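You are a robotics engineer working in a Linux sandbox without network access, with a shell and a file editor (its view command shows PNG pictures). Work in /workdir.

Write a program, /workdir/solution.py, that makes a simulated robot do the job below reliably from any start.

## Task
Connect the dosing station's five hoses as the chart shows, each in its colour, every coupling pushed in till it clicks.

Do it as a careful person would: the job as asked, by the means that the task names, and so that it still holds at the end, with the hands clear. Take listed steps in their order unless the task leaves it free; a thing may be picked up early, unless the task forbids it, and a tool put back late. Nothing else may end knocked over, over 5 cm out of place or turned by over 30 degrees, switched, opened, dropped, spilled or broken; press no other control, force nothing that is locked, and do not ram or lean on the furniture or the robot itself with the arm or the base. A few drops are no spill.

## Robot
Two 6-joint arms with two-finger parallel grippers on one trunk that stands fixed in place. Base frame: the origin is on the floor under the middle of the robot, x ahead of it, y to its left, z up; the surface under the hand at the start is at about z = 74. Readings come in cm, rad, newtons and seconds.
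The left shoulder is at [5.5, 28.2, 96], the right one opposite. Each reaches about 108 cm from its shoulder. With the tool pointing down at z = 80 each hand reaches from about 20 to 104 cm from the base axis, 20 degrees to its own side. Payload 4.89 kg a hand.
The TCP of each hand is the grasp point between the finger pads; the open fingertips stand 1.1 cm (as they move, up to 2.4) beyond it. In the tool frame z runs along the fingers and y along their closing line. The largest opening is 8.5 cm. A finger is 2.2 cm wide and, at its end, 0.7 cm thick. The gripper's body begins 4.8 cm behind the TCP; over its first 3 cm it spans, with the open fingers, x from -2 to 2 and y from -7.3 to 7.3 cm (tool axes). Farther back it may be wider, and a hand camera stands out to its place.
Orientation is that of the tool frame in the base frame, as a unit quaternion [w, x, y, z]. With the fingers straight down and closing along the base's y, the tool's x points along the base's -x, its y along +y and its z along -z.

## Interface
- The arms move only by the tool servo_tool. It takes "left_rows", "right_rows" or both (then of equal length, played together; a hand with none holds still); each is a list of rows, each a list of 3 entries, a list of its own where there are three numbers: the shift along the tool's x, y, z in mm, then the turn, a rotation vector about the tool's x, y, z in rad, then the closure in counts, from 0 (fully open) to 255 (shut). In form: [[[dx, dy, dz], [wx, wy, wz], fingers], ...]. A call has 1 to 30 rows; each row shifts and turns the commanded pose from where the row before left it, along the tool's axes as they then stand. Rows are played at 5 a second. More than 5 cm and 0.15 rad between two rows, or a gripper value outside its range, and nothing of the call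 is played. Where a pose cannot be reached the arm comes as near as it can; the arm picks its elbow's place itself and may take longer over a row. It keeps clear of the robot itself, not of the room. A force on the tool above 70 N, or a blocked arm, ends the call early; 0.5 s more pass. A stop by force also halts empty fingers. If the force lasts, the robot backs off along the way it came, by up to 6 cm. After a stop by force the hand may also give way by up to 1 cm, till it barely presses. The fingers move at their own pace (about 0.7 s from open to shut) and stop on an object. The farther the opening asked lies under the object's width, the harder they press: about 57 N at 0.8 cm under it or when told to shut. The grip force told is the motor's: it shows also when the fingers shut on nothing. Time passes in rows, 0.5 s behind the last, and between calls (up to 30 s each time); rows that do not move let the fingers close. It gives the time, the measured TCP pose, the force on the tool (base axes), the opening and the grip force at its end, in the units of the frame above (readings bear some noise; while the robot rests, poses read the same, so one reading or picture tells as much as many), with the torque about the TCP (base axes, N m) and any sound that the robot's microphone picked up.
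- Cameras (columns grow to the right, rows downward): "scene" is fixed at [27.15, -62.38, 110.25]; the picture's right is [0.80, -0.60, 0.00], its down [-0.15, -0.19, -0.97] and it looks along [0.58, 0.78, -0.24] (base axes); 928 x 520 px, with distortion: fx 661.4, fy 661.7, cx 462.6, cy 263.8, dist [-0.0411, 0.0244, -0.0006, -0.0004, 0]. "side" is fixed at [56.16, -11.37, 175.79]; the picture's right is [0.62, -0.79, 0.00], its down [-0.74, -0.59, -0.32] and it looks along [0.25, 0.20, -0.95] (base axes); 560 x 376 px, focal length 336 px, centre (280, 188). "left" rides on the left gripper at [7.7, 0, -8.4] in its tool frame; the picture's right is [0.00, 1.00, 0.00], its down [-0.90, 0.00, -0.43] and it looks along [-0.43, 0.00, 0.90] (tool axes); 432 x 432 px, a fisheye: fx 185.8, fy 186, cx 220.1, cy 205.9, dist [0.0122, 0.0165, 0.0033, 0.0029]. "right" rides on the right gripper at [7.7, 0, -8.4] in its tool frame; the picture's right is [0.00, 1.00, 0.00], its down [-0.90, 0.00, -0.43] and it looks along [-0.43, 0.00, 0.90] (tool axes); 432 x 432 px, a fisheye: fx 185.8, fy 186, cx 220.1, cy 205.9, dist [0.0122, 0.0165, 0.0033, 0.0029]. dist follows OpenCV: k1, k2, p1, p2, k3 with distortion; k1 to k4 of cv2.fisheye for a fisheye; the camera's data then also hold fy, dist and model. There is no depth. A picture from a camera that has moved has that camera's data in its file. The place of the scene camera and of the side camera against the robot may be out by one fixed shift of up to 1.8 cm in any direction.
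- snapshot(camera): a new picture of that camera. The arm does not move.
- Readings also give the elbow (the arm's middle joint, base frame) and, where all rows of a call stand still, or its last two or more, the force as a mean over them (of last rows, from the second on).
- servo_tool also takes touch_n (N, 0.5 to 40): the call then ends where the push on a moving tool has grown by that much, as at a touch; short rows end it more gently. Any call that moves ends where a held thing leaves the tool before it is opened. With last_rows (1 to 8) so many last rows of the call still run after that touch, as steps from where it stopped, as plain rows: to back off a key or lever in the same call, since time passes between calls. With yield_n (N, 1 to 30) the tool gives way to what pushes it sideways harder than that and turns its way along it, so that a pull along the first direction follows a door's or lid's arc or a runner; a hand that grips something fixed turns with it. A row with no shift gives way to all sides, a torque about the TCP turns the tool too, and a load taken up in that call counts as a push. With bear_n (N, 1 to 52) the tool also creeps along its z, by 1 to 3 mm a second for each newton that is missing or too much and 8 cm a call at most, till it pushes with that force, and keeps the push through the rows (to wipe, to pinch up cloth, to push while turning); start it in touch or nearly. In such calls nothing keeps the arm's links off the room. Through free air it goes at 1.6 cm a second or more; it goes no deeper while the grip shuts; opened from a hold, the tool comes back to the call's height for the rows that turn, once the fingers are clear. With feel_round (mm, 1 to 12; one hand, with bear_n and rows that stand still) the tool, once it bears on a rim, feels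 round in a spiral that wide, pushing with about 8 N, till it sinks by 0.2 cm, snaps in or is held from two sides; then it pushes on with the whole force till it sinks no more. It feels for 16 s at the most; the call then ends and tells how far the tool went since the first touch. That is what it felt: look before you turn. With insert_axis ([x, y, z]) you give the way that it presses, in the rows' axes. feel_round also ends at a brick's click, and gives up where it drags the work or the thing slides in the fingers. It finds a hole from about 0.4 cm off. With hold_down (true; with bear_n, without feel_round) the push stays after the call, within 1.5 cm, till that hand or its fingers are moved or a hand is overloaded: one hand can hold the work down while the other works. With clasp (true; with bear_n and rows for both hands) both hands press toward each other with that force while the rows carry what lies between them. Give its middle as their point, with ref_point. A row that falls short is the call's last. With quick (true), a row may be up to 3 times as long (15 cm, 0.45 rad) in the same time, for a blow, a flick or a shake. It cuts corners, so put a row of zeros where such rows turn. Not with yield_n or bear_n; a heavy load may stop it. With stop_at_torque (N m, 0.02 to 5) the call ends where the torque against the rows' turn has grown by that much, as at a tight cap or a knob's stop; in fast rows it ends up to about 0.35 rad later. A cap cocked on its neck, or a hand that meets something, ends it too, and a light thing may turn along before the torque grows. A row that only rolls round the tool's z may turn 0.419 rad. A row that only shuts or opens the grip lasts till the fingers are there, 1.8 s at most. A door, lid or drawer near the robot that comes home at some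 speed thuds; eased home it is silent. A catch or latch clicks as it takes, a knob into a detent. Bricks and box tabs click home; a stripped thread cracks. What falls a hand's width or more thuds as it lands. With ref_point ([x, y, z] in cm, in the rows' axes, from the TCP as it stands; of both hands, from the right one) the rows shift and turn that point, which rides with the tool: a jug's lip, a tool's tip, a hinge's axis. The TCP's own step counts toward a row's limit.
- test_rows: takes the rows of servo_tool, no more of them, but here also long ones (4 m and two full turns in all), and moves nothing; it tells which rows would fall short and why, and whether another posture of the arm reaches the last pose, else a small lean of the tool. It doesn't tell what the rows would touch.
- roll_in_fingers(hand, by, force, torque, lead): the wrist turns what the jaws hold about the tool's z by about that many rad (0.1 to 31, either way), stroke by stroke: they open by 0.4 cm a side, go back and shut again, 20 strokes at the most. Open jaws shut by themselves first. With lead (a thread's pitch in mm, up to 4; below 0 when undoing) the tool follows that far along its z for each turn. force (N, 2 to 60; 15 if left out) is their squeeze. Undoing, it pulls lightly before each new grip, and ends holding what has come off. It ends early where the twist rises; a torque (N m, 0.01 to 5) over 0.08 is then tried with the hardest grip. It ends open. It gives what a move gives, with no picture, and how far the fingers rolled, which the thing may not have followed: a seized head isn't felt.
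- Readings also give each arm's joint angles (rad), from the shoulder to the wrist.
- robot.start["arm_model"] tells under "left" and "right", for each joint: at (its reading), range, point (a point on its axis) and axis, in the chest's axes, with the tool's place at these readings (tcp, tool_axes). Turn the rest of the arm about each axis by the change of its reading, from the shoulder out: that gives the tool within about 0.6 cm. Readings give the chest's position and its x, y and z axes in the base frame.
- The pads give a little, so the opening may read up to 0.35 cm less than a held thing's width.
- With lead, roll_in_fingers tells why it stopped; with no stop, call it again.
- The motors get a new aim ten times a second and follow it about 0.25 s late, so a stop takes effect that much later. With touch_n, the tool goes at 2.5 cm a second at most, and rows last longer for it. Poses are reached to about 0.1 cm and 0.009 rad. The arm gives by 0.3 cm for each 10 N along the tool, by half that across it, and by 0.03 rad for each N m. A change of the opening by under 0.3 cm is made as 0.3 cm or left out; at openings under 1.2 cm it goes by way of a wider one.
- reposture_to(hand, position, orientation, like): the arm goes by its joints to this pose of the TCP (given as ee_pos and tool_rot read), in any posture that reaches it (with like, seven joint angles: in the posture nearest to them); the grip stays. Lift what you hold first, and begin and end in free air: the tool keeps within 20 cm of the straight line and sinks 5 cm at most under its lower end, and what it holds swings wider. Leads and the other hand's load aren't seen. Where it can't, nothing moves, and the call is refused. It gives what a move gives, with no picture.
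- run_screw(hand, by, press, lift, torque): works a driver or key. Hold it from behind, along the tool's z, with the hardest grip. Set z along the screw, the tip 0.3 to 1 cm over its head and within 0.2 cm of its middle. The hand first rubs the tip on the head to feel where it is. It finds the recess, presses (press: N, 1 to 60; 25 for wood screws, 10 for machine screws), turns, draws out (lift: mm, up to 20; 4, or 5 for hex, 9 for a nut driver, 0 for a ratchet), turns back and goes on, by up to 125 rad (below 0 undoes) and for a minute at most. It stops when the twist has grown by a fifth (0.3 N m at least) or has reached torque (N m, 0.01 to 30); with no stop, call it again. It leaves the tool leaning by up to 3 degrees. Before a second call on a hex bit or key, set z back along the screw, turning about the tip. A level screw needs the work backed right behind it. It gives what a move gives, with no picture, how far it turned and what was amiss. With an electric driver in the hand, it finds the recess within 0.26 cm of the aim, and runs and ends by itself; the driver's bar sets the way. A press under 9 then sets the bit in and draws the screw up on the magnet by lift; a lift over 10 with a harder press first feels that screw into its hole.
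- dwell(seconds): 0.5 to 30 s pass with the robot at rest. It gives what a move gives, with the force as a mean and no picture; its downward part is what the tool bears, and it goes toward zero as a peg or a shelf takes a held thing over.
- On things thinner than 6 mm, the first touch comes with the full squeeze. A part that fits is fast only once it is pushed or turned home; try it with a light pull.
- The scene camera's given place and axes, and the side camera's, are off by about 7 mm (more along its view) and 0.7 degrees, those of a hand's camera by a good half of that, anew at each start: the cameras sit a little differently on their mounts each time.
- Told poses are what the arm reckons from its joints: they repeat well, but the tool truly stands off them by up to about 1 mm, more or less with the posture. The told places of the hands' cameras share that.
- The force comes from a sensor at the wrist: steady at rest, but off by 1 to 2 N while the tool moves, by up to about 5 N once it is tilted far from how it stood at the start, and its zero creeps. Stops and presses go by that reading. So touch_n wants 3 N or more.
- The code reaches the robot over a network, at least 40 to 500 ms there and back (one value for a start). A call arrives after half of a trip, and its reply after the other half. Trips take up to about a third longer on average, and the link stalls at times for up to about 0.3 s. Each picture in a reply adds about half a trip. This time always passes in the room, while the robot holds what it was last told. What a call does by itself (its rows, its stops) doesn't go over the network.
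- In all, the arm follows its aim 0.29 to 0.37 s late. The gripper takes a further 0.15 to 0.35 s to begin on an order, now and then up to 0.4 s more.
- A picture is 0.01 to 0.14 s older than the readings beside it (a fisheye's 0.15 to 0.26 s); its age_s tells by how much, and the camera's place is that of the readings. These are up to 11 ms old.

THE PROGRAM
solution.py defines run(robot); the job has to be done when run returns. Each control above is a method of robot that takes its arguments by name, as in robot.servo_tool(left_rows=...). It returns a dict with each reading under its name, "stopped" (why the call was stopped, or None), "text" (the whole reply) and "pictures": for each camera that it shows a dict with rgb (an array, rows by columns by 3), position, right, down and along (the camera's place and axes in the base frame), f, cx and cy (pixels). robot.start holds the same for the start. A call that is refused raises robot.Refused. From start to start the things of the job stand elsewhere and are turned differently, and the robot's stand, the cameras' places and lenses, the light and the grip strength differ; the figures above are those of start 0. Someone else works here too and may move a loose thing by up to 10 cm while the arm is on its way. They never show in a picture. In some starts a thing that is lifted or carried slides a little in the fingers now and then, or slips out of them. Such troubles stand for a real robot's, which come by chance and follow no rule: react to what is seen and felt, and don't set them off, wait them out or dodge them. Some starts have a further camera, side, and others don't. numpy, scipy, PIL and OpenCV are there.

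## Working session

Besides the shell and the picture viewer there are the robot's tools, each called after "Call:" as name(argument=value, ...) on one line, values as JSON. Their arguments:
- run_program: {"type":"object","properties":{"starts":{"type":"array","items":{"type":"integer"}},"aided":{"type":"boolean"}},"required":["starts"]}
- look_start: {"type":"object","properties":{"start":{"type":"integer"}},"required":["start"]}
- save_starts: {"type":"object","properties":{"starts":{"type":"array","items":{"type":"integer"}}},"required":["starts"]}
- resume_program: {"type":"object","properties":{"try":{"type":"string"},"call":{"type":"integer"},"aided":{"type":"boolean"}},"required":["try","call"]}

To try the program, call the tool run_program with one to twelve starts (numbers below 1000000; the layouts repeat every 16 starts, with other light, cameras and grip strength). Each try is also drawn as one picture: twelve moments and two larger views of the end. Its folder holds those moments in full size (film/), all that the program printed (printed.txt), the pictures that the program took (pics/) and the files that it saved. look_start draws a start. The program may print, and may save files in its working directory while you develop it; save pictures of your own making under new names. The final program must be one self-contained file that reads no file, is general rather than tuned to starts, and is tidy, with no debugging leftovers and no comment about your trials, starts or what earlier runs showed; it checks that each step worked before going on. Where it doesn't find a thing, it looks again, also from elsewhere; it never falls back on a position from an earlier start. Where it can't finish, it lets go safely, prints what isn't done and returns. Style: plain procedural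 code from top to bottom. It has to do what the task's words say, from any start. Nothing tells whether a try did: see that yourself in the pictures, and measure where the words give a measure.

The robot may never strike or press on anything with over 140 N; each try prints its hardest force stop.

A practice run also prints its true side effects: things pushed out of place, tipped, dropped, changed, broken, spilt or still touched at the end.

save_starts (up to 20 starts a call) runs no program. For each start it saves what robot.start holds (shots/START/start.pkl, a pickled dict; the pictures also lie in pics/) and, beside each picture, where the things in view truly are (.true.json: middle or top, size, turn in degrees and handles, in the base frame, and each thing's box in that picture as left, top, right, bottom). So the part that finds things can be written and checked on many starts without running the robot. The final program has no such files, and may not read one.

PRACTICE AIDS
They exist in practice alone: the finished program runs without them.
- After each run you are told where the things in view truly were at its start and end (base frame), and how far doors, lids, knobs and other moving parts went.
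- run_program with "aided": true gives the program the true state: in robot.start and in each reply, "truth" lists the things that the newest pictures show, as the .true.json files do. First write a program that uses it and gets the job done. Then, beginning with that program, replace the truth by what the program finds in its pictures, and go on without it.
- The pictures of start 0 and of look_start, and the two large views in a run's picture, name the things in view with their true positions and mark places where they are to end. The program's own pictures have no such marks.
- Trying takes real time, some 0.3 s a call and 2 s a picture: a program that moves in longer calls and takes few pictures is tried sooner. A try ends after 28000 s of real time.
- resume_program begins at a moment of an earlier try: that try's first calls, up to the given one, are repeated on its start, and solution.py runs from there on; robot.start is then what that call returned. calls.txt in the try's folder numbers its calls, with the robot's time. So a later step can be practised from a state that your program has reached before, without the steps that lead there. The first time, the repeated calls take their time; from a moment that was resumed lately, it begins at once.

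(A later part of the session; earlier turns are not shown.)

```bash
cd /workdir && cat src/10*.py src/20*.py src/30*.py src/40*.py
```

```text
"""Connect the dosing station's five hoses as its chart shows.

Lengths are in cm. Once the station is found, all work is done in its frame: the origin is
on the table under the row of ports, x points into the station, y to the left, z up.
"""
import itertools

import cv2
import numpy as np
from scipy import ndimage
from scipy.optimize import least_squares
from scipy.spatial.transform import Rotation

HANDS = ('left', 'right')
SIDE = {'left': 1, 'right': -1}
COLOURS = ('blue', 'pink', 'green')
AHEAD, LEFT, UP = np.eye(3)

# The station: its ports from left to right, and its bulk as (front x, right y, left y, top z).
PORT_NAMES = ('DETERGENT OUT', 'SOFTENER OUT', 'A IN', 'A OUT', 'B IN', 'B OUT',
              'MANIFOLD 1', 'MANIFOLD 2', 'MANIFOLD 3', 'WATER')
PORTS = np.array([[0, y, 4] for y in (34, 24, 13.5, 8, 1.5, -4, -12.5, -18, -23.5, -32.5)], float)
BULK = ((0, 20, 38, 15), (1.5, 20, 38, 17.5), (0, -7, 17, 13.5), (-1.1, 7.9, 13.6, 13),
        (-1.1, -4.1, 1.6, 13), (0, -36, -7, 8.8), (2.5, -36, -7, 14))
TABLE_HEIGHT = 74

# A coupling, from its tip backward: white stem, coloured sleeve, black nut, then the hose.
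STEM, SLEEVE, NUT = 1.6, 2.6, 0.8
STEM_RADIUS, SLEEVE_RADIUS, NUT_RADIUS, HOSE_RADIUS = 0.4, 0.9, 0.48, 0.3
HOSE_LENGTH = 40

# The grasp: the tool leans back so that its body clears the station while the stem goes in.
LEAN = np.radians(25)
TIP_AHEAD, TCP_ABOVE = 4.0, 1.85
HELD_AXIS = np.array([-np.cos(LEAN), 0, np.sin(LEAN)])
HELD_TIP = TIP_AHEAD * HELD_AXIS + TCP_ABOVE * np.array([np.sin(LEAN), 0, np.cos(LEAN)])
FINGER_REACH = 2.4
WIDE, NARROW, PINCH = 3.2, 2.6, 2.2
TRAVEL_HEIGHT, CARRY_HEIGHT = 21, 8.5
ROUNDS = 36


# ---------------------------------------------------------------- moving

def turn_about_z(angle):
    return Rotation.from_rotvec(angle * UP).as_matrix()


def heading(yaw, pitch=0.0):
    return np.array([np.cos(yaw) * np.cos(pitch), np.sin(yaw) * np.cos(pitch), np.sin(pitch)])


def wrap(angle):
    return (angle + np.pi) % (2 * np.pi) - np.pi


def tool_axes(yaw, lean):
    """The fingers point down and by `lean` ahead; the camera is behind them."""
    return turn_about_z(yaw) @ Rotation.from_rotvec(-lean * LEFT).as_matrix() @ np.diag([-1.0, 1.0, -1.0])


def counts(opening):
    return int(np.clip(round(np.interp(opening, (0, 5.24, 8.5), (254, 100, 0))), 0, 255))


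def told_pose(job, hand):
    w, x, y, z = job['reading'][hand + '_tool_rot']
    return np.array(job['reading'][hand + '_ee_pos'], float), Rotation.from_quat([x, y, z, w]).as_matrix()


def to_station(job, hand, place, axes):
    origin, turn = job['frame'][hand]
    return turn.T @ (place - origin), turn.T @ axes


def to_base(job, hand, place, axes):
    origin, turn = job['frame'][hand]
    return origin + turn @ place, turn @ axes


def pose(job, hand):
    return to_station(job, hand, *told_pose(job, hand))


def aim(job, hand):
    return to_station(job, hand, *job['aim'][hand])


def force(job, hand):
    return job['frame'][hand][1].T @ np.array(job['reading'][hand + '_ft_force'], float)


def rows_between(start, end, closure, step, turn=0.13):
    (p0, r0), (p1, r1) = start, end
    twist = Rotation.from_matrix(r0.T @ r1).as_rotvec()
    n = int(max(1, np.ceil(np.linalg.norm(p1 - p0) / step), np.ceil(np.linalg.norm(twist) / turn)))
    return [[((r0 @ Rotation.from_rotvec(twist * i / n).as_matrix()).T @ (p1 - p0) * 10 / n).tolist(),
             (twist / n).tolist(), closure] for i in range(n)]


def move(job, hand, *poses, opening=None, step=4.0, rest=0, touch=None):
    """Lead the TCP in straight lines through the poses; tells whether it arrived unstopped."""
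    if opening is not None:
        job['closure'][hand] = counts(opening)
    closure = job['closure'][hand]
    way = [job['aim'][hand]] + [to_base(job, hand, np.array(p, float), r) for p, r in poses]
    rows = [row for a, b in zip(way, way[1:]) for row in rows_between(a, b, closure, step)]
    rows += [[[0, 0, 0], [0, 0, 0], closure]] * rest
    options = {'touch_n': touch} if touch else {}
    job['heard'] = ''
    for first in range(0, len(rows), 30):
        reply = job['robot'].servo_tool(**{hand + '_rows': rows[first:first + 30]}, **options)
        job['reading'] = reply
        job['heard'] += ' '.join(line for line in reply['text'].splitlines() if line.startswith('heard'))
        if reply['stopped']:
            break
    place, axes = told_pose(job, hand)
    arrived = not reply['stopped'] and np.linalg.norm(place - way[-1][0]) < 3
    if arrived:
        job['aim'][hand] = way[-1]
    elif len(way) == 2 and "on the row's line" in (reply['stopped'] or ''):
        line = way[1][0] - way[0][0]
        job['aim'][hand] = way[0][0] + line * ((place - way[0][0]) @ line) / (line @ line), way[1][1]
    else:
        job['aim'][hand] = place, axes
    return arrived


def shift(job, hand, by, **options):
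    place, axes = aim(job, hand)
    return move(job, hand, (place + by, axes), **options)


def set_opening(job, hand, opening):
    move(job, hand, opening=opening, rest=2)
    return job['reading'][hand + '_width']


def settle(job, hand):
    """Take out what lies between the pose asked for and the pose reached."""
    wanted = aim(job, hand)
    place, axes = pose(job, hand)
    if np.linalg.norm(place - wanted[0]) > 0.09 or Rotation.from_matrix(axes.T @ wanted[1]).magnitude() > 0.014:
        job['aim'][hand] = told_pose(job, hand)
        move(job, hand, wanted, rest=1)


# ---------------------------------------------------------------- the hand cameras

def mounted(picture, mount, frame):
    """A picture with its camera's true place and axes in the station's frame."""
    origin, turn = frame
    told = np.array([picture['right'], picture['down'], picture['along']], float)
    axes = Rotation.from_rotvec(mount[3:]).as_matrix() @ told @ turn
    return dict(picture, place=turn.T @ (picture['position'] + mount[:3] @ told - origin), axes=axes)


def look(job, hand):
    picture = job['robot'].snapshot(camera=hand)['pictures'][hand]
    return mounted(picture, job['mount'][hand], job['frame'][hand])


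def lens(view, angle):
    k, square = view['dist'], angle * angle
    return 1 + square * (k[0] + square * (k[1] + square * (k[2] + square * k[3])))


def project(view, points):
    x, y, z = np.moveaxis((points - view['place']) @ view['axes'].T, -1, 0)
    radius = np.hypot(x, y) + 1e-9
    angle = np.arctan2(radius, z)
    scale = angle * lens(view, angle) / radius
    return np.stack([view['cx'] + view['f'] * x * scale, view['cy'] + view['fy'] * y * scale], -1)


def rays(view, pixels):
    x, y = (pixels[..., 0] - view['cx']) / view['f'], (pixels[..., 1] - view['cy']) / view['fy']
    radius = np.hypot(x, y) + 1e-9
    angle = radius
    for _ in range(8):
        angle = radius / lens(view, angle)
    scale = np.sin(angle) / radius
    return np.stack([x * scale, y * scale, np.cos(angle)], -1) @ view['axes']


def sample(image, pixels):
    """The image at any array of (column, row) pairs; black outside."""
    flat = pixels.reshape(-1, 2).astype(np.float32)
    padded = np.pad(flat, ((0, -len(flat) % 1024), (0, 0))).reshape(-1, 1024, 2)
    values = cv2.remap(image, padded, None, cv2.INTER_LINEAR)
    return values.reshape((-1,) + image.shape[2:])[:len(flat)].reshape(pixels.shape[:-1] + image.shape[2:])


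def in_sight(view, points):
    """Whether points are well inside the lens's circle and short of the fingers."""
    direction = (points - view['place']) @ view['axes'].T
    direction /= np.linalg.norm(direction, axis=-1, keepdims=True)
    return (direction[..., 2] > 0.47) & (direction[..., 1] < 0.14)


def grid(origin, row_step, rows, column_step, columns):
    return origin + np.arange(rows)[:, None, None] * row_step + np.arange(columns)[None, :, None] * column_step


# ---------------------------------------------------------------- finding the station

def port_likeness(view, points, angles, inner, outer):
    """How much a black disc in a lighter rim shows at each point of an upright face."""
    shade = np.log(view['rgb'].max(-1).astype(np.float32) + 25)
    ring = np.stack([0 * angles, np.cos(angles), np.sin(angles)], -1)
    rise = (sample(shade, project(view, points[..., None, :] + outer * ring))
            - sample(shade, project(view, points[..., None, :] + inner * ring)))
    return rise.mean(-1) - 0.5 * rise.std(-1)


def sight_port(view, port, reach, angles):
    """Where a port seems to be, by the given part of its rim; None if it isn't plain within `reach`."""
    places = grid(PORTS[port] - reach * (LEFT + UP), reach / 12 * LEFT, 25, reach / 12 * UP, 25)
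    likeness = port_likeness(view, places, angles, 0.72, 1.08)
    row, column = np.unravel_index(likeness.argmax(), likeness.shape)
    if likeness.max() < 0.12 or not (0 < row < 24 and 0 < column < 24):
        return None
    weight = np.clip(likeness - 0.7 * likeness.max(), 0, None)
    return np.tensordot(weight, places) / weight.sum()


def search_station(view):
    """The frame in which the row of ports fits a picture best, and how well it fits."""
    step, corner = 0.25, np.array([64.0, -70.0, TABLE_HEIGHT + PORTS[0, 2]])
    places = grid(corner, step * AHEAD, 160, step * LEFT, 560)
    likeness = port_likeness(view, places, np.arange(8) * np.pi / 4, 0.45, 1.35) * in_sight(view, places)
    likeness = ndimage.maximum_filter(np.clip(likeness, 0, 0.5), 2)
    best = (-1, None)
    for yaw in np.radians(np.arange(-15, 15.1, 0.5)):
        offsets = np.round(PORTS @ turn_about_z(yaw).T / step)[:, :2]
        total = sum(ndimage.shift(likeness, -offset, order=0) for offset in offsets)
        if total.max() > best[0]:
            row, column = np.unravel_index(total.argmax(), total.shape)
            best = total.max(), (corner + [row * step, column * step, -PORTS[0, 2]], turn_about_z(yaw))
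    return best


def sight_ports(view, reach):
    """The pixels of the ports that show clearly within `reach` of where they are expected."""
    found = []
    for port, towards in enumerate(PORTS - view['place']):
        distance = np.linalg.norm(towards)
        if distance < min(38, 2 * towards[0]) and in_sight(view, PORTS[port] + 1.2 * UP):
            place = sight_port(view, port, reach, np.arange(24) * np.pi / 12)
            if place is not None:
                found.append((port, project(view, place)))
    return found


def fit_mount(pictures, mount, frame):
    """Fit how the camera sits on the hand and where the station stands to the ports in the pictures."""
    def unpack(values):
        return values[:6], (values[6:9], turn_about_z(values[9]))

    def misses(values):
        views = [mounted(picture, *unpack(values)) for picture in pictures]
        pixels = [project(views[k], PORTS[index]) - pixel for k, index, pixel in sightings]
        return np.concatenate(pixels + [values[:3] * 0.2, values[3:6] * 10, [(values[8] - TABLE_HEIGHT) * 1.5]])

    values = np.r_[mount, frame[0], np.arctan2(frame[1][1, 0], frame[1][0, 0])]
    for reach in (1.8, 0.7, 0.45):
        sightings = [(k, index, pixel) for k, picture in enumerate(pictures)
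                     for index, pixel in sight_ports(mounted(picture, *unpack(values)), reach)]
        if len(sightings) < 3 * len(pictures):
            return None
        fit = least_squares(misses, values, loss='soft_l1', f_scale=0.3, x_scale='jac')
        values = fit.x
    return unpack(values) if np.median(np.abs(fit.fun)) < 0.4 else None


def find_station(job):
    """Look for the row of ports from well back, with either hand and from several places."""
    for x, y in ((58, 20), (62, 12), (52, 28)):
        for hand in HANDS:
            make_way(job, hand)
            stand = np.array([x, SIDE[hand] * y, TABLE_HEIGHT + 20]), tool_axes(-SIDE[hand] * 0.25, np.radians(42))
            move(job, hand, stand, opening=8.5, rest=2)
            score, frame = search_station(look(job, hand))
            print('search', score, frame[0])  # DBG
            if score > 3.6:
                job['frame'] = {'left': frame, 'right': frame}
                return True
    return False


def calibrate(job, hand):
    """View the ports from several sides to learn how the camera truly sits on the hand."""
    stands = ((-11, 14, 15, 0, 58), (-9, 22, 12, -38, 35), (-6.5, 15, 13, 0, 22),
              (-9, 9, 12, 38, 35), (-9, 12, 9, 0, 45))
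    pictures = []
    make_way(job, hand)
    for aside in (0, 4):
        for x, y, z, yaw, lean in stands:
            place = np.array([x, SIDE[hand] * (y + aside), z])
            move(job, hand, (place, tool_axes(np.radians(SIDE[hand] * yaw), np.radians(lean))), rest=2)
            pictures.append(look(job, hand))
        fit = fit_mount(pictures, job['mount'][hand], job['frame'][hand])
        if fit:
            job['mount'][hand], job['frame'][hand] = fit
            return True
    return False


def park(job, hand):
    """Take the hand up, back and out to its own side."""
    place, axes = job['aim'][hand]
    height = TABLE_HEIGHT + TRAVEL_HEIGHT + 5
    way = [(np.r_[place[:2], max(place[2], height - 5)], axes)] if place[2] < height - 6 else []
    way.append((np.array([52, SIDE[hand] * 44, height]), tool_axes(0, 0)))
    move(job, hand, *[to_station(job, hand, *p) for p in way])
    job['parked'].add(hand)


def new_job(robot):
    job = {'robot': robot, 'reading': robot.start, 'heard': '', 'parked': set(), 'plugged': set(), 'failed': [], 'tries': [0] * len(PORTS),
           'frame': {hand: (np.zeros(3), np.eye(3)) for hand in HANDS},
           'mount': {hand: np.zeros(6) for hand in HANDS}, 'closure': {hand: 0 for hand in HANDS}}
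    job['aim'] = {hand: told_pose(job, hand) for hand in HANDS}
    return job


def make_way(job, hand):
    """Park the other hand, so that this one can work."""
    other = HANDS[hand == 'left']
    if other not in job['parked']:
        park(job, other)
    job['parked'].discard(hand)
```

```bash
cd /workdir && cat src/45*.py src/50*.py src/60*.py
```

```text
# ---------------------------------------------------------------- reading the chart

def chart_links(view):
    """For each port its hose's colour and the port at the other end; None unless all of it is plain.

    Each hose is drawn as a level bar with a riser at either end, so the ten ends of the bars
    come in the order of the ports.
    """
    down = -0.15 * heading(0, np.radians(78))
    rgb = sample(view['rgb'], project(view, grid(np.array([28.0, 42, 50]), down, 250, -0.15 * LEFT, 560)))
    chroma, light = chroma_of(rgb), rgb.max(-1)
    middle = np.s_[90:170, 190:370]
    paper = np.median(chroma[middle], (0, 1))
    plain = (np.linalg.norm(chroma - paper, axis=-1) < 0.12) & (light > 0.7 * np.median(light[middle]))
    plain = ndimage.binary_opening(ndimage.binary_closing(plain, np.ones((9, 9))), np.ones((15, 15)))
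    patches = ndimage.label(plain)[0]
    board = ndimage.binary_fill_holes(patches == np.bincount(patches[middle].ravel(), minlength=2)[1:].argmax() + 1)
    shares = colour_shares(chroma - paper) * ndimage.binary_erosion(board, iterations=4)[..., None]
    bars = []
    for colour in range(len(COLOURS)):
        level = ndimage.grey_opening(shares[..., colour], size=(1, 13))
        ink = ndimage.binary_closing(level > max(0.1, 0.4 * level.max()), np.ones((3, 19)))
        bars += [(colour, columns.start, columns.stop) for _, columns in ndimage.find_objects(ndimage.label(ink)[0])
                 if columns.stop - columns.start > 25]
    ends = sorted(end for bar in bars for end in bar[1:])
    if len(ends) != len(PORTS) or np.abs(np.diff(ends) / np.ptp(ends) - np.diff(PORTS[:, 1]) / -np.ptp(PORTS[:, 1])).max() > 0.05:
        return None
    links = {}
    for colour, left, right in bars:
        links[ends.index(left)], links[ends.index(right)] = (colour, ends.index(right)), (colour, ends.index(left))
    return links


def read_chart(job):
    for x, y, z in ((-12, 5, 32), (-7, 2, 34), (-16, 9, 30), (-10, 0, 28)):
        for hand in HANDS[::-1]:
            make_way(job, hand)
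            move(job, hand, (np.array([x, SIDE[hand] * y, z]), tool_axes(0, np.radians(78))), rest=2)
            links = chart_links(look(job, hand))
            if links:
                return links
    return None


# ---------------------------------------------------------------- seeing the hoses

HUES = np.array([[-0.6, 0.8], [0.99, -0.12], [-0.96, -0.28]])
VIVID = np.array([0.7, 0.36, 0.42])
CELL, MAP_ROWS, MAP_COLUMNS = 0.2, 235, 600
MAP_CORNER = np.array([-0.3, 60.0, 0.0])
LEVELS = (0.3, 0.9, 1.5, 2.2, 2.9, 3.6)


def chroma_of(rgb):
    red, green, blue = np.moveaxis(np.log(rgb.astype(np.float32) + 12), -1, 0)
    return np.stack([red - green, blue - (red + green) / 2], -1)


def colour_shares(chroma):
    """How clearly blue, pink and green each chroma is, from 0 to 1."""
    along, across = chroma @ HUES.T, np.abs(chroma @ np.array([-HUES[:, 1], HUES[:, 0]]))
    return np.clip((along - 0.8 * across - 0.03) / VIVID, 0, 1).astype(np.float32)


def add_colours(view):
    """Give a view its colour shares and its darkness, both against the grey of the table."""
    rows, columns = view['rgb'].shape[:2]
    direction = rays(view, np.stack(np.meshgrid(np.arange(columns), np.arange(rows)), -1).astype(float))
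    on_table = view['place'] + direction * (view['place'][2] / np.clip(-direction[..., 2:], 1e-3, None))
    table = (on_table[..., 0] < -0.5) & (on_table[..., 0] > -42) & in_sight(view, view['place'] + direction)
    chroma, light = chroma_of(view['rgb']), view['rgb'].max(-1).astype(np.float32)
    both = np.dstack([chroma, light])
    usual = np.median(both[table], 0) if table.any() else np.array([0, 0, 128])
    ground = np.broadcast_to(usual, both.shape)
    for tolerance in (0.25, 0.13):
        plain = (table & (np.linalg.norm(chroma - ground[..., :2], axis=-1) < tolerance)).astype(np.float32)
        ground = ((cv2.GaussianBlur(both * plain[..., None], (0, 0), 11) + 0.01 * usual)
                  / (cv2.GaussianBlur(plain, (0, 0), 11)[..., None] + 0.01))
    view['table'] = (on_table[..., 0] < -0.2) & (direction[..., 2] < 0)
    view['colours'] = colour_shares(chroma - ground[..., :2])
    view['dark'] = np.clip((0.75 - light / ground[..., 2]) / 0.45, 0, 1).astype(np.float32)
    view['bright'] = np.clip((light / ground[..., 2] - 1.12) / 0.3, 0, 1).astype(np.float32)
    return view


def cells_of(points):
    """The map's (column, row) under points."""
    return (MAP_CORNER[1::-1] - points[..., 1::-1]) / CELL


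def map_table(views):
    """Top views of the table: where the cameras agree on a colour at some height, and at a sleeve's height."""
    layers = []
    for level in LEVELS:
        points = grid(MAP_CORNER + level * UP, -CELL * AHEAD, MAP_ROWS, -CELL * LEFT, MAP_COLUMNS)
        total, logs, weights = 0, 0, 1e-6
        for view in views:
            aside = np.linalg.norm(points[..., :2] - view['place'][:2], axis=-1)
            weight = (in_sight(view, points) / (1 + (aside / 24) ** 4) ** 2).astype(np.float32)[..., None]
            seen = sample(np.dstack([view['colours'], view['dark']]) * view['table'][..., None], project(view, points))
            total, logs, weights = total + weight * seen, logs + weight * np.log(seen + 0.1), weights + weight
        likely = (weights > 1e-4) * np.clip(1 - 0.06 * level - 0.02 * max(0, level - 1.5) * (-points[..., :1] - 14).clip(0), 0, 1)
        layers.append((np.exp(logs / weights) - 0.1)[..., :3] * likely)
        if level == SLEEVE_RADIUS:
            sleeve_level = total / weights
    return {'colours': np.clip(np.max(layers, 0), 0, 1).astype(np.float32), 'sleeves': sleeve_level, 'views': views}


def coupling_stencils(yaw):
    """Weights round a sleeve's middle, for its own colour and for darkness."""
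    offsets = grid(19 * CELL * (AHEAD + LEFT), -CELL * AHEAD, 39, -CELL * LEFT, 39)
    along, across = offsets @ heading(yaw), np.abs(offsets @ heading(yaw + np.pi / 2))

    def patch(back, front, inner, outer):
        weight = np.clip(np.minimum.reduce([along - back, front - along, across - inner, outer - across]) / CELL + 0.5, 0, 1)
        return (weight / weight.sum()).astype(np.float32)

    colour = (0.4 * patch(-1.1, 1.1, -1, 0.4) + 0.6 * patch(-1.1, 1.1, 0.45, 0.8) - 0.45 * patch(-1.3, 1.3, 1.2, 1.6)
              - 0.3 * patch(1.7, 2.7, -1, 0.8) - 0.2 * patch(-2.6, -1.7, 0.6, 1.1) + 0.2 * patch(-3.4, -2.4, -1, 0.25))
    return colour, 0.3 * (patch(-2.0, -1.5, -1, 0.3) - patch(1.6, 2.6, -1, 0.3))


def find_couplings(table, colour, count):
    """Up to `count` loose couplings of a colour, each as its tip and the way it points."""
    yaws = np.radians(np.arange(-180, 180, 7.5))
    own, dark = (np.ascontiguousarray(table['sleeves'][..., k]) for k in (colour, 3))
    own = np.minimum(own * 1.3, 1)
    scores = np.array([cv2.filter2D(own, -1, a, borderType=cv2.BORDER_CONSTANT)
                       + cv2.filter2D(dark, -1, b, borderType=cv2.BORDER_CONSTANT) for a, b in map(coupling_stencils, yaws)])
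    best = scores.max(0)
    middles = grid(MAP_CORNER + SLEEVE_RADIUS * UP, -CELL * AHEAD, MAP_ROWS, -CELL * LEFT, MAP_COLUMNS)
    found = []
    while len(found) < count and best.max() > 0.5:
        row, column = np.unravel_index(best.argmax(), best.shape)
        middle, yaw = middles[row, column], yaws[scores[:, row, column].argmax()]
        found.append({'colour': colour, 'tip': middle + (SLEEVE / 2 + STEM) * heading(yaw), 'yaw': yaw, 'port': None})
        best[np.linalg.norm(middles - middle, axis=-1) < 1.7] = 0
    return found


def nut_end(coupling):
    return coupling['tip'] - (STEM + SLEEVE + NUT) * heading(coupling['yaw'])


def trace_hose(table, start, ends):
    """Follow the hose from a coupling: the cost and the way to each of `ends`, and the best way to nowhere."""
    step, turns = 0.5, np.radians([-17, -10, -5, 0, 5, 10, 17])
    own = table['colours'][..., start['colour']]
    hose = np.maximum(cv2.GaussianBlur(np.minimum(own * 1.4, 1), (0, 0), 0.7), 0.6 * table['colours'].max(-1))
    aside = np.repeat([-0.3, 0, 0.3], 3)
    yaws = start['yaw'] + np.pi + np.tile([-0.15, 0, 0.15], 3)
    places = nut_end(start)[:2] + aside[:, None] * heading(start['yaw'] + np.pi / 2)[:2]
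    costs = np.abs(aside)
    history = [(places, None)]
    arrivals = [(np.inf, 0, 0)] * (len(ends) + 1)
    for n in range(1, int((HOSE_LENGTH + 4) / step)):
        parents = np.repeat(np.arange(len(costs)), len(turns))
        turn = np.tile(turns, len(costs))
        yaws = yaws[parents] + turn
        places = places[parents] + step * np.stack([np.cos(yaws), np.sin(yaws)], -1)
        costs = costs[parents] + 1 - sample(hose, cells_of(places)) + 6 * turn ** 2
        order = np.argsort(costs)
        keys = np.round(np.c_[places / 0.3, yaws / 0.2]).astype(np.int64) @ [10 ** 8, 10 ** 4, 1]
        keep = order[np.sort(np.unique(keys[order], return_index=True)[1])[:1200]]
        places, yaws, costs = places[keep], yaws[keep], costs[keep]
        history.append((places, parents[keep]))
        excess = n * step - HOSE_LENGTH
        if excess < -8:
            continue
        fair = costs - costs.min() * excess / (n * step) + (0.8 if excess > 0 else 0.4) * excess ** 2
        totals = [fair + 3 * ((places - nut_end(end)[:2]) ** 2).sum(-1) + 6 * wrap(yaws - end['yaw']) ** 2 for end in ends]
        for k, total in enumerate(totals + [fair]):
            arrivals[k] = min(arrivals[k], (total.min(), n, total.argmin()))
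    traces = []
    for cost, n, index in arrivals:
        way = []
        for places, parents in history[n::-1]:
            way.append(places[index])
            index = None if parents is None else parents[index]
        traces.append((cost, np.array(way[::-1])))
    return traces


def pair_up(table, ends):
    """Give each coupling of one colour its hose's way and its mate; tells how sure the pairing is."""
    traces = [trace_hose(table, end, ends) for end in ends]
    options = []
    for mates in itertools.permutations(range(len(ends))):
        if all(mates[m] == k for k, m in enumerate(mates)):
            options.append((sum(traces[k][-1][0] + 14 if m == k else traces[k][m][0] for k, m in enumerate(mates)), mates))
    options.sort()
    for k, m in enumerate(options[0][1]):
        ends[k]['mate'] = None if m == k else ends[m]
        ends[k]['way'] = traces[k][-1 if m == k else m][1]
        ends[k]['doubt'] = traces[k][-1 if m == k else m][0]
        ends[k]['sureness'] = min([cost - options[0][0] for cost, mates in options if mates[k] != m], default=99)


def find_hoses(table, links, plugged):
    """All couplings, loose or in a port, with their hoses."""
    couplings = []
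    for colour in range(len(COLOURS)):
        ports = [port for port in links if links[port][0] == colour]
        ends = [{'colour': colour, 'tip': PORTS[port] + STEM * AHEAD, 'yaw': 0.0, 'port': port} for port in ports if port in plugged]
        ends += find_couplings(table, colour, len(ports) - len(ends))
        pair_up(table, ends)
        couplings += ends
    return couplings


# ---------------------------------------------------------------- a coupling seen from close by

def outline_distance(view, pixels, tip, axis, front, back, radius):
    """How far pixels lie outside the outline of a round part that spans front to back behind the tip."""
    side = np.cross(UP, axis) / np.linalg.norm(np.cross(UP, axis))
    angles = np.arange(24)[:, None] * np.pi / 12
    rim = radius * (np.cos(angles) * side + np.sin(angles) * np.cross(axis, side))
    corners = project(view, np.vstack([tip - front * axis + rim, tip - back * axis + rim]))
    corners = corners[cv2.convexHull(corners.astype(np.float32), returnPoints=False)[:, 0]]
    edges = np.roll(corners, -1, 0) - corners
    normals = edges[:, ::-1] * [1, -1] / np.linalg.norm(edges, axis=1, keepdims=True)
    return (pixels @ normals.T - (corners * normals).sum(1)).max(1)


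def part_distances(view, pixels, tip, axis):
    """The outline distances of a coupling's stem, sleeve and nut."""
    return [outline_distance(view, pixels, tip, axis, front, front + length, radius) for front, length, radius in
            ((0, STEM, STEM_RADIUS), (STEM, SLEEVE, SLEEVE_RADIUS), (STEM + SLEEVE, NUT, NUT_RADIUS))]


def coupling_patch(view, colour, tip, axis, margin):
    """The pixels round a coupling, how much each looks like sleeve or stem, and how much it counts."""
    around = np.round(project(view, tip - 2.5 * axis)) + np.stack(np.mgrid[-45:46, -45:46], -1).reshape(-1, 2)
    stem, sleeve, _ = part_distances(view, around, tip, axis)
    hose = outline_distance(view, around, tip, axis, STEM + SLEEVE + NUT, STEM + SLEEVE + 4, HOSE_RADIUS)
    pixels = around[(np.minimum(stem, sleeve) < margin) & (hose > 0.5 * margin)]
    shares = sample(view['colours'], pixels)
    seen = np.maximum(shares[:, colour] / max(0.8 * np.percentile(shares[:, colour], 85), 0.3), sample(view['bright'], pixels))
    weight = (np.delete(shares, colour, 1).max(1) < 0.3) * sample(view['table'].astype(np.float32), pixels)
    return view, pixels, np.clip(seen, 0, 1), weight


def patch_misses(patch, tip, axis, swell, blur):
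    view, pixels, seen, weight = patch
    stem, sleeve, nut = part_distances(view, pixels, tip, axis)
    body, nut = (0.5 - 0.5 * np.tanh(distance / blur) for distance in (np.minimum(stem, sleeve) - swell, nut))
    miss = body * (1 - nut) - seen
    return np.maximum(miss, -0.45 - 0.55 * body) * weight


def fit_coupling(views, coupling):
    """Fit a coupling that lies flat on the table to the pictures; returns the coupling and its misfit."""
    def unpack(values):
        return np.r_[values[:2], SLEEVE_RADIUS] + (STEM + SLEEVE / 2) * heading(values[2]), heading(values[2])

    def misses(values):
        return np.concatenate([patch_misses(patch, *unpack(values), values[3], blur) for patch in patches] + [values[3:] * 1.5])

    values = np.r_[(coupling['tip'] - (STEM + SLEEVE / 2) * heading(coupling['yaw']))[:2], coupling['yaw'], 0]
    for blur, margin in ((2.0, 11), (1.5, 6), (1.2, 4)):
        patches = [coupling_patch(view, coupling['colour'], *unpack(values), margin) for view in views]
        if margin > 10:
            values = min((values + [x, y, turn, 0] for x, y, turn in itertools.product((-0.4, 0, 0.4), (-0.4, 0, 0.4), (-0.15, 0, 0.15))),
                         key=lambda values: np.abs(misses(values)).sum())
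        fit = least_squares(misses, values, loss='soft_l1', f_scale=0.3, x_scale=[1, 1, 0.3, 3], max_nfev=25)
        values = fit.x
    return dict(coupling, tip=unpack(values)[0], yaw=values[2]), np.sqrt(np.mean(fit.fun ** 2))


def still_there(view, coupling):
    """Whether the hose lies in a view about as it was traced."""
    way = coupling['way'][:len(coupling['way']) // 2]
    around = list(itertools.product((-0.5, 0, 0.5), (-0.5, 0, 0.5), LEVELS))
    points = np.c_[way, np.zeros(len(way))][:, None] + around
    found = sample(view['colours'], project(view, points))[..., coupling['colour']].max(1) > 0.3
    shown = in_sight(view, points).all(1)
    return shown.sum() < 8 or found[shown].mean() > 0.5


def sight_stem(view, port, gap):
    """How far a held coupling's tip, `gap` before a port, is above its middle, and how it is pitched.

    From the port's black disc downward the picture shows the stem and sleeve, the black nut and the hose.
    """
    middle = sight_port(view, port, 0.6, np.radians(np.arange(35, 146, 5)))
    if middle is None:
        return None
    step, top = 0.03, 1.2
    strip = sample(view['rgb'].max(-1).astype(np.float32),
                   project(view, grid(middle + top * UP + 0.18 * LEFT, -step * UP, 220, -step * LEFT, 13)))
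    rise = ndimage.gaussian_filter1d(np.sqrt(strip.mean(1) + 10), 4, order=1)
    height, pitch = np.meshgrid(np.arange(-0.75, 0.76, step), np.radians(np.arange(-18, 14.1, 0.5)))
    camera = view['place'] - middle

    def row_of(behind, radius):
        x = -gap - behind * np.cos(pitch) - radius * np.sin(pitch)
        z = height - behind * np.sin(pitch) + radius * np.cos(pitch)
        return (top - camera[2] - (z - camera[2]) * camera[0] / (camera[0] - x)) / step

    front = np.minimum(row_of(0, STEM_RADIUS), row_of(STEM, SLEEVE_RADIUS))
    edges = np.array([sign * np.interp(rows, np.arange(len(rise)), rise) for sign, rows in
                      ((1, front), (-1, row_of(STEM + SLEEVE, NUT_RADIUS)), (1, row_of(STEM + SLEEVE + NUT, HOSE_RADIUS)))])
    best = np.unravel_index(edges.sum(0).argmax(), height.shape)
    print('edges', edges.min(0)[best].round(2), (middle - PORTS[port]).round(2))  # DBG
    return (height[best], pitch[best]) if edges.min(0)[best] > 0.1 else None
```

```bash
cd /workdir && cat src/70*.py
```

```text
# ---------------------------------------------------------------- room for the hand

def gripper_points(opening):
    half = opening / 2
    outline = np.array([(1.1, half + 0.7, FINGER_REACH), (1.1, half + 1.4, -1), (1.8, half + 3.3, -1.7),
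                        (1.8, 6.7, -7), (3.3, 3.3, -9.7), (3.3, 3.3, -22)])
    edge = np.concatenate([np.linspace(a, b, 4) for a, b in zip(outline, outline[1:])])
    housings = list(itertools.product((-5.6, 9.7), (-2.5, 2.5), (-8, -11.5)))
    return np.vstack([edge * (x, y, 1) for x in (-1, 1) for y in (-1, 0, 1)] + [housings])


def clearance(place, axes, points, plugged=()):
    """How far points of the tool stay from the station and the couplings in it."""
    front, right, left, top = np.array(BULK + tuple((-4.5, y - 1, y + 1, 5) for y in PORTS[list(plugged), 1])).T
    x, y, z = (place + points @ axes.T).T[..., None]
    return np.maximum.reduce([front - x, right - y, y - left, z - top]).min()


def discs(coupling):
    """A coupling and its half of the hose, from the tip on, as discs (x, y, radius) half a cm apart."""
    behind = np.arange(0.25, STEM + SLEEVE + NUT, 0.5)
    radii = np.where((behind > STEM) & (behind < STEM + SLEEVE), SLEEVE_RADIUS, NUT_RADIUS)
    way = coupling['way'] if coupling['mate'] is None else coupling['way'][:len(coupling['way']) // 2 + 2]
    body = coupling['tip'][:2] - behind[:, None] * heading(coupling['yaw'])[:2]
    return np.vstack([np.c_[body, radii], np.c_[way, np.full(len(way), HOSE_RADIUS)]])


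def clutter(couplings, own, free):
    """The discs of all that lies on the table, but for the stretch `free` of one coupling's own."""
    return np.vstack([np.delete(discs(c), free, 0) if c is own else discs(c) for c in couplings])


def room(obstacles, middle, yaw, length, width):
    """The gap between discs and a rectangle."""
    offsets = np.abs((obstacles[:, :2] - middle[:2]) @ turn_about_z(yaw)[:2, :2]) - [length / 2, width / 2]
    return (np.linalg.norm(offsets.clip(0), axis=1) + offsets.max(1).clip(None, 0) - obstacles[:, 2]).min()


def finger_room(obstacles, tip, yaw):
    """The gap that is left round the fingers when they stand astride a sleeve, and over its stem."""
    return min(room(obstacles, tip - 3.35 * heading(yaw), yaw, 2.5, NARROW + 1.4),
               room(obstacles, tip - 1.5 * heading(yaw), yaw, 2.0, 0.2) + 0.2)


def sleeve_grasp(coupling):
    axes = tool_axes(coupling['yaw'], LEAN)
    return coupling['tip'] - axes @ HELD_TIP, axes


def can_grasp(job, couplings, coupling):
    failures = sum(np.linalg.norm(coupling['tip'] - tip) < 1 for tip in job['failed'])
    return (failures < 2 and abs(wrap(coupling['yaw'])) < np.radians(105)
            and finger_room(clutter(couplings, coupling, np.s_[:16]), coupling['tip'], coupling['yaw']) > -0.1
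            and clearance(*sleeve_grasp(coupling), gripper_points(WIDE), job['plugged']) > 0.4)


def choose_hand(job, poses):
    """The hand on whose side the poses lie, or else the other, if it reaches them all."""
    side = np.mean([to_base(job, 'left', *p)[0][1] for p in poses])
    for hand in HANDS if side > 0 else HANDS[::-1]:
        make_way(job, hand)
        way = [job['aim'][hand]] + [to_base(job, hand, *p) for p in poses]
        rows = [row for a, b in zip(way, way[1:]) for row in rows_between(a, b, 0, 25, 0.8)]
        reply = job['robot'].test_rows(**{hand + '_rows': rows})
        if 'every row is in reach' in reply['text']:
            return hand
        print('test', hand, reply['text'][:300])  # DBG
    return None


# ---------------------------------------------------------------- what to do next

def is_left_end(coupling):
    """Whether the hose, laid out as a U with both tips ahead, has this coupling on the left."""
    steps = np.diff(coupling['way'], axis=0)
    turning = wrap(np.diff(np.arctan2(steps[:, 1], steps[:, 0]))).sum()
    return turning - wrap(coupling['mate']['yaw']) + wrap(coupling['yaw']) > 0


def open_hoses(couplings, links):
    """The hoses that are still to be connected, each as a list of (loose coupling, its port)."""
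    hoses = []
    taken = [c['port'] for c in couplings]
    for colour in range(len(COLOURS)):
        ports = [port for port in sorted(links) if links[port][0] == colour and port not in taken]
        loose = [c for c in couplings if c['colour'] == colour and c['port'] is None]
        if len(ports) == 1:
            hoses += [[(c, ports[0])] for c in loose]
            continue
        loose = sorted((c for c in loose if c['mate'] is not None), key=lambda c: -c['way'][:, 1].mean())
        free_links = [(port, links[port][1]) for port in ports if links[port][1] in ports and port < links[port][1]]
        while loose:
            coupling = loose.pop(0)
            mate = coupling['mate']
            loose = [c for c in loose if c is not mate]
            if mate['port'] is not None and coupling['sureness'] > 6:
                hoses.append([(coupling, links[mate['port']][1])])
            elif mate['port'] is None and free_links:
                hoses.append(list(zip((coupling, mate) if is_left_end(coupling) else (mate, coupling), free_links.pop(0))))
    return hoses


def laid_hose(port, other):
    """The discs of a hose as it will lie between two ports."""
    x = np.array([0, -12, -17, -19, -17, -12, 0])
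    y = PORTS[port, 1] + (PORTS[other, 1] - PORTS[port, 1]) * np.array([0, 0, 0.15, 0.5, 0.85, 1, 1])
    along = np.linspace(0, 6, 120)
    return np.c_[np.interp(along, range(7), x), np.interp(along, range(7), y), np.full(120, HOSE_RADIUS)]


def hindrance(first, second):
    """How much it hinders to connect one hose before another."""
    laid = laid_hose(first[0][1], first[-1][1])
    lying = np.vstack([discs(c) for c, _ in second])
    return (sum(np.clip(1 - finger_room(laid, c['tip'], c['yaw']) / 2, 0, 1) for c, _ in second)
            + 2 * sum(finger_room(lying, c['tip'], c['yaw']) < 0 for c, _ in first))


def first_ends(hose):
    """The ends that may go in first, best first: the other end must not come to lie under the hose."""
    (left, left_port), (right, right_port) = hose
    spreads = (PORTS[left_port, 1] - right['tip'][1], left['tip'][1] - PORTS[right_port, 1])
    order = sorted((0, 1), key=lambda k: 4 * max(0, 9 - spreads[k]) + max(0, spreads[k] - 14))
    return [hose[k] for k in order if k == order[0] or spreads[k] > 7]


def order_of_work(job, couplings, links):
    """The loose couplings with their ports, best first: begun hoses, then the hoses that hinder others least."""
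    hoses = open_hoses(couplings, links)
    whole = [hose for hose in hoses if len(hose) == 2]
    costs = [[hindrance(first, second) for second in whole] for first in whole]
    blocked = [sum(not can_grasp(job, couplings, c) for c, _ in hose) for hose in whole]
    order = min(itertools.permutations(range(len(whole))), key=lambda order: (
        sum(0.3 * blocked[k] ** 2 for k in order[:1]) + sum(costs[a][b] for a, b in itertools.combinations(order, 2))))
    begun = [hose[0] for hose in hoses if len(hose) == 1]
    work = begun + [end for k in order for end in first_ends(whole[k])]
    return sorted(work, key=lambda end: (job['tries'][end[1]] // 4, all(end is not other for other in begun),
                                         not can_grasp(job, couplings, end[0])))
```

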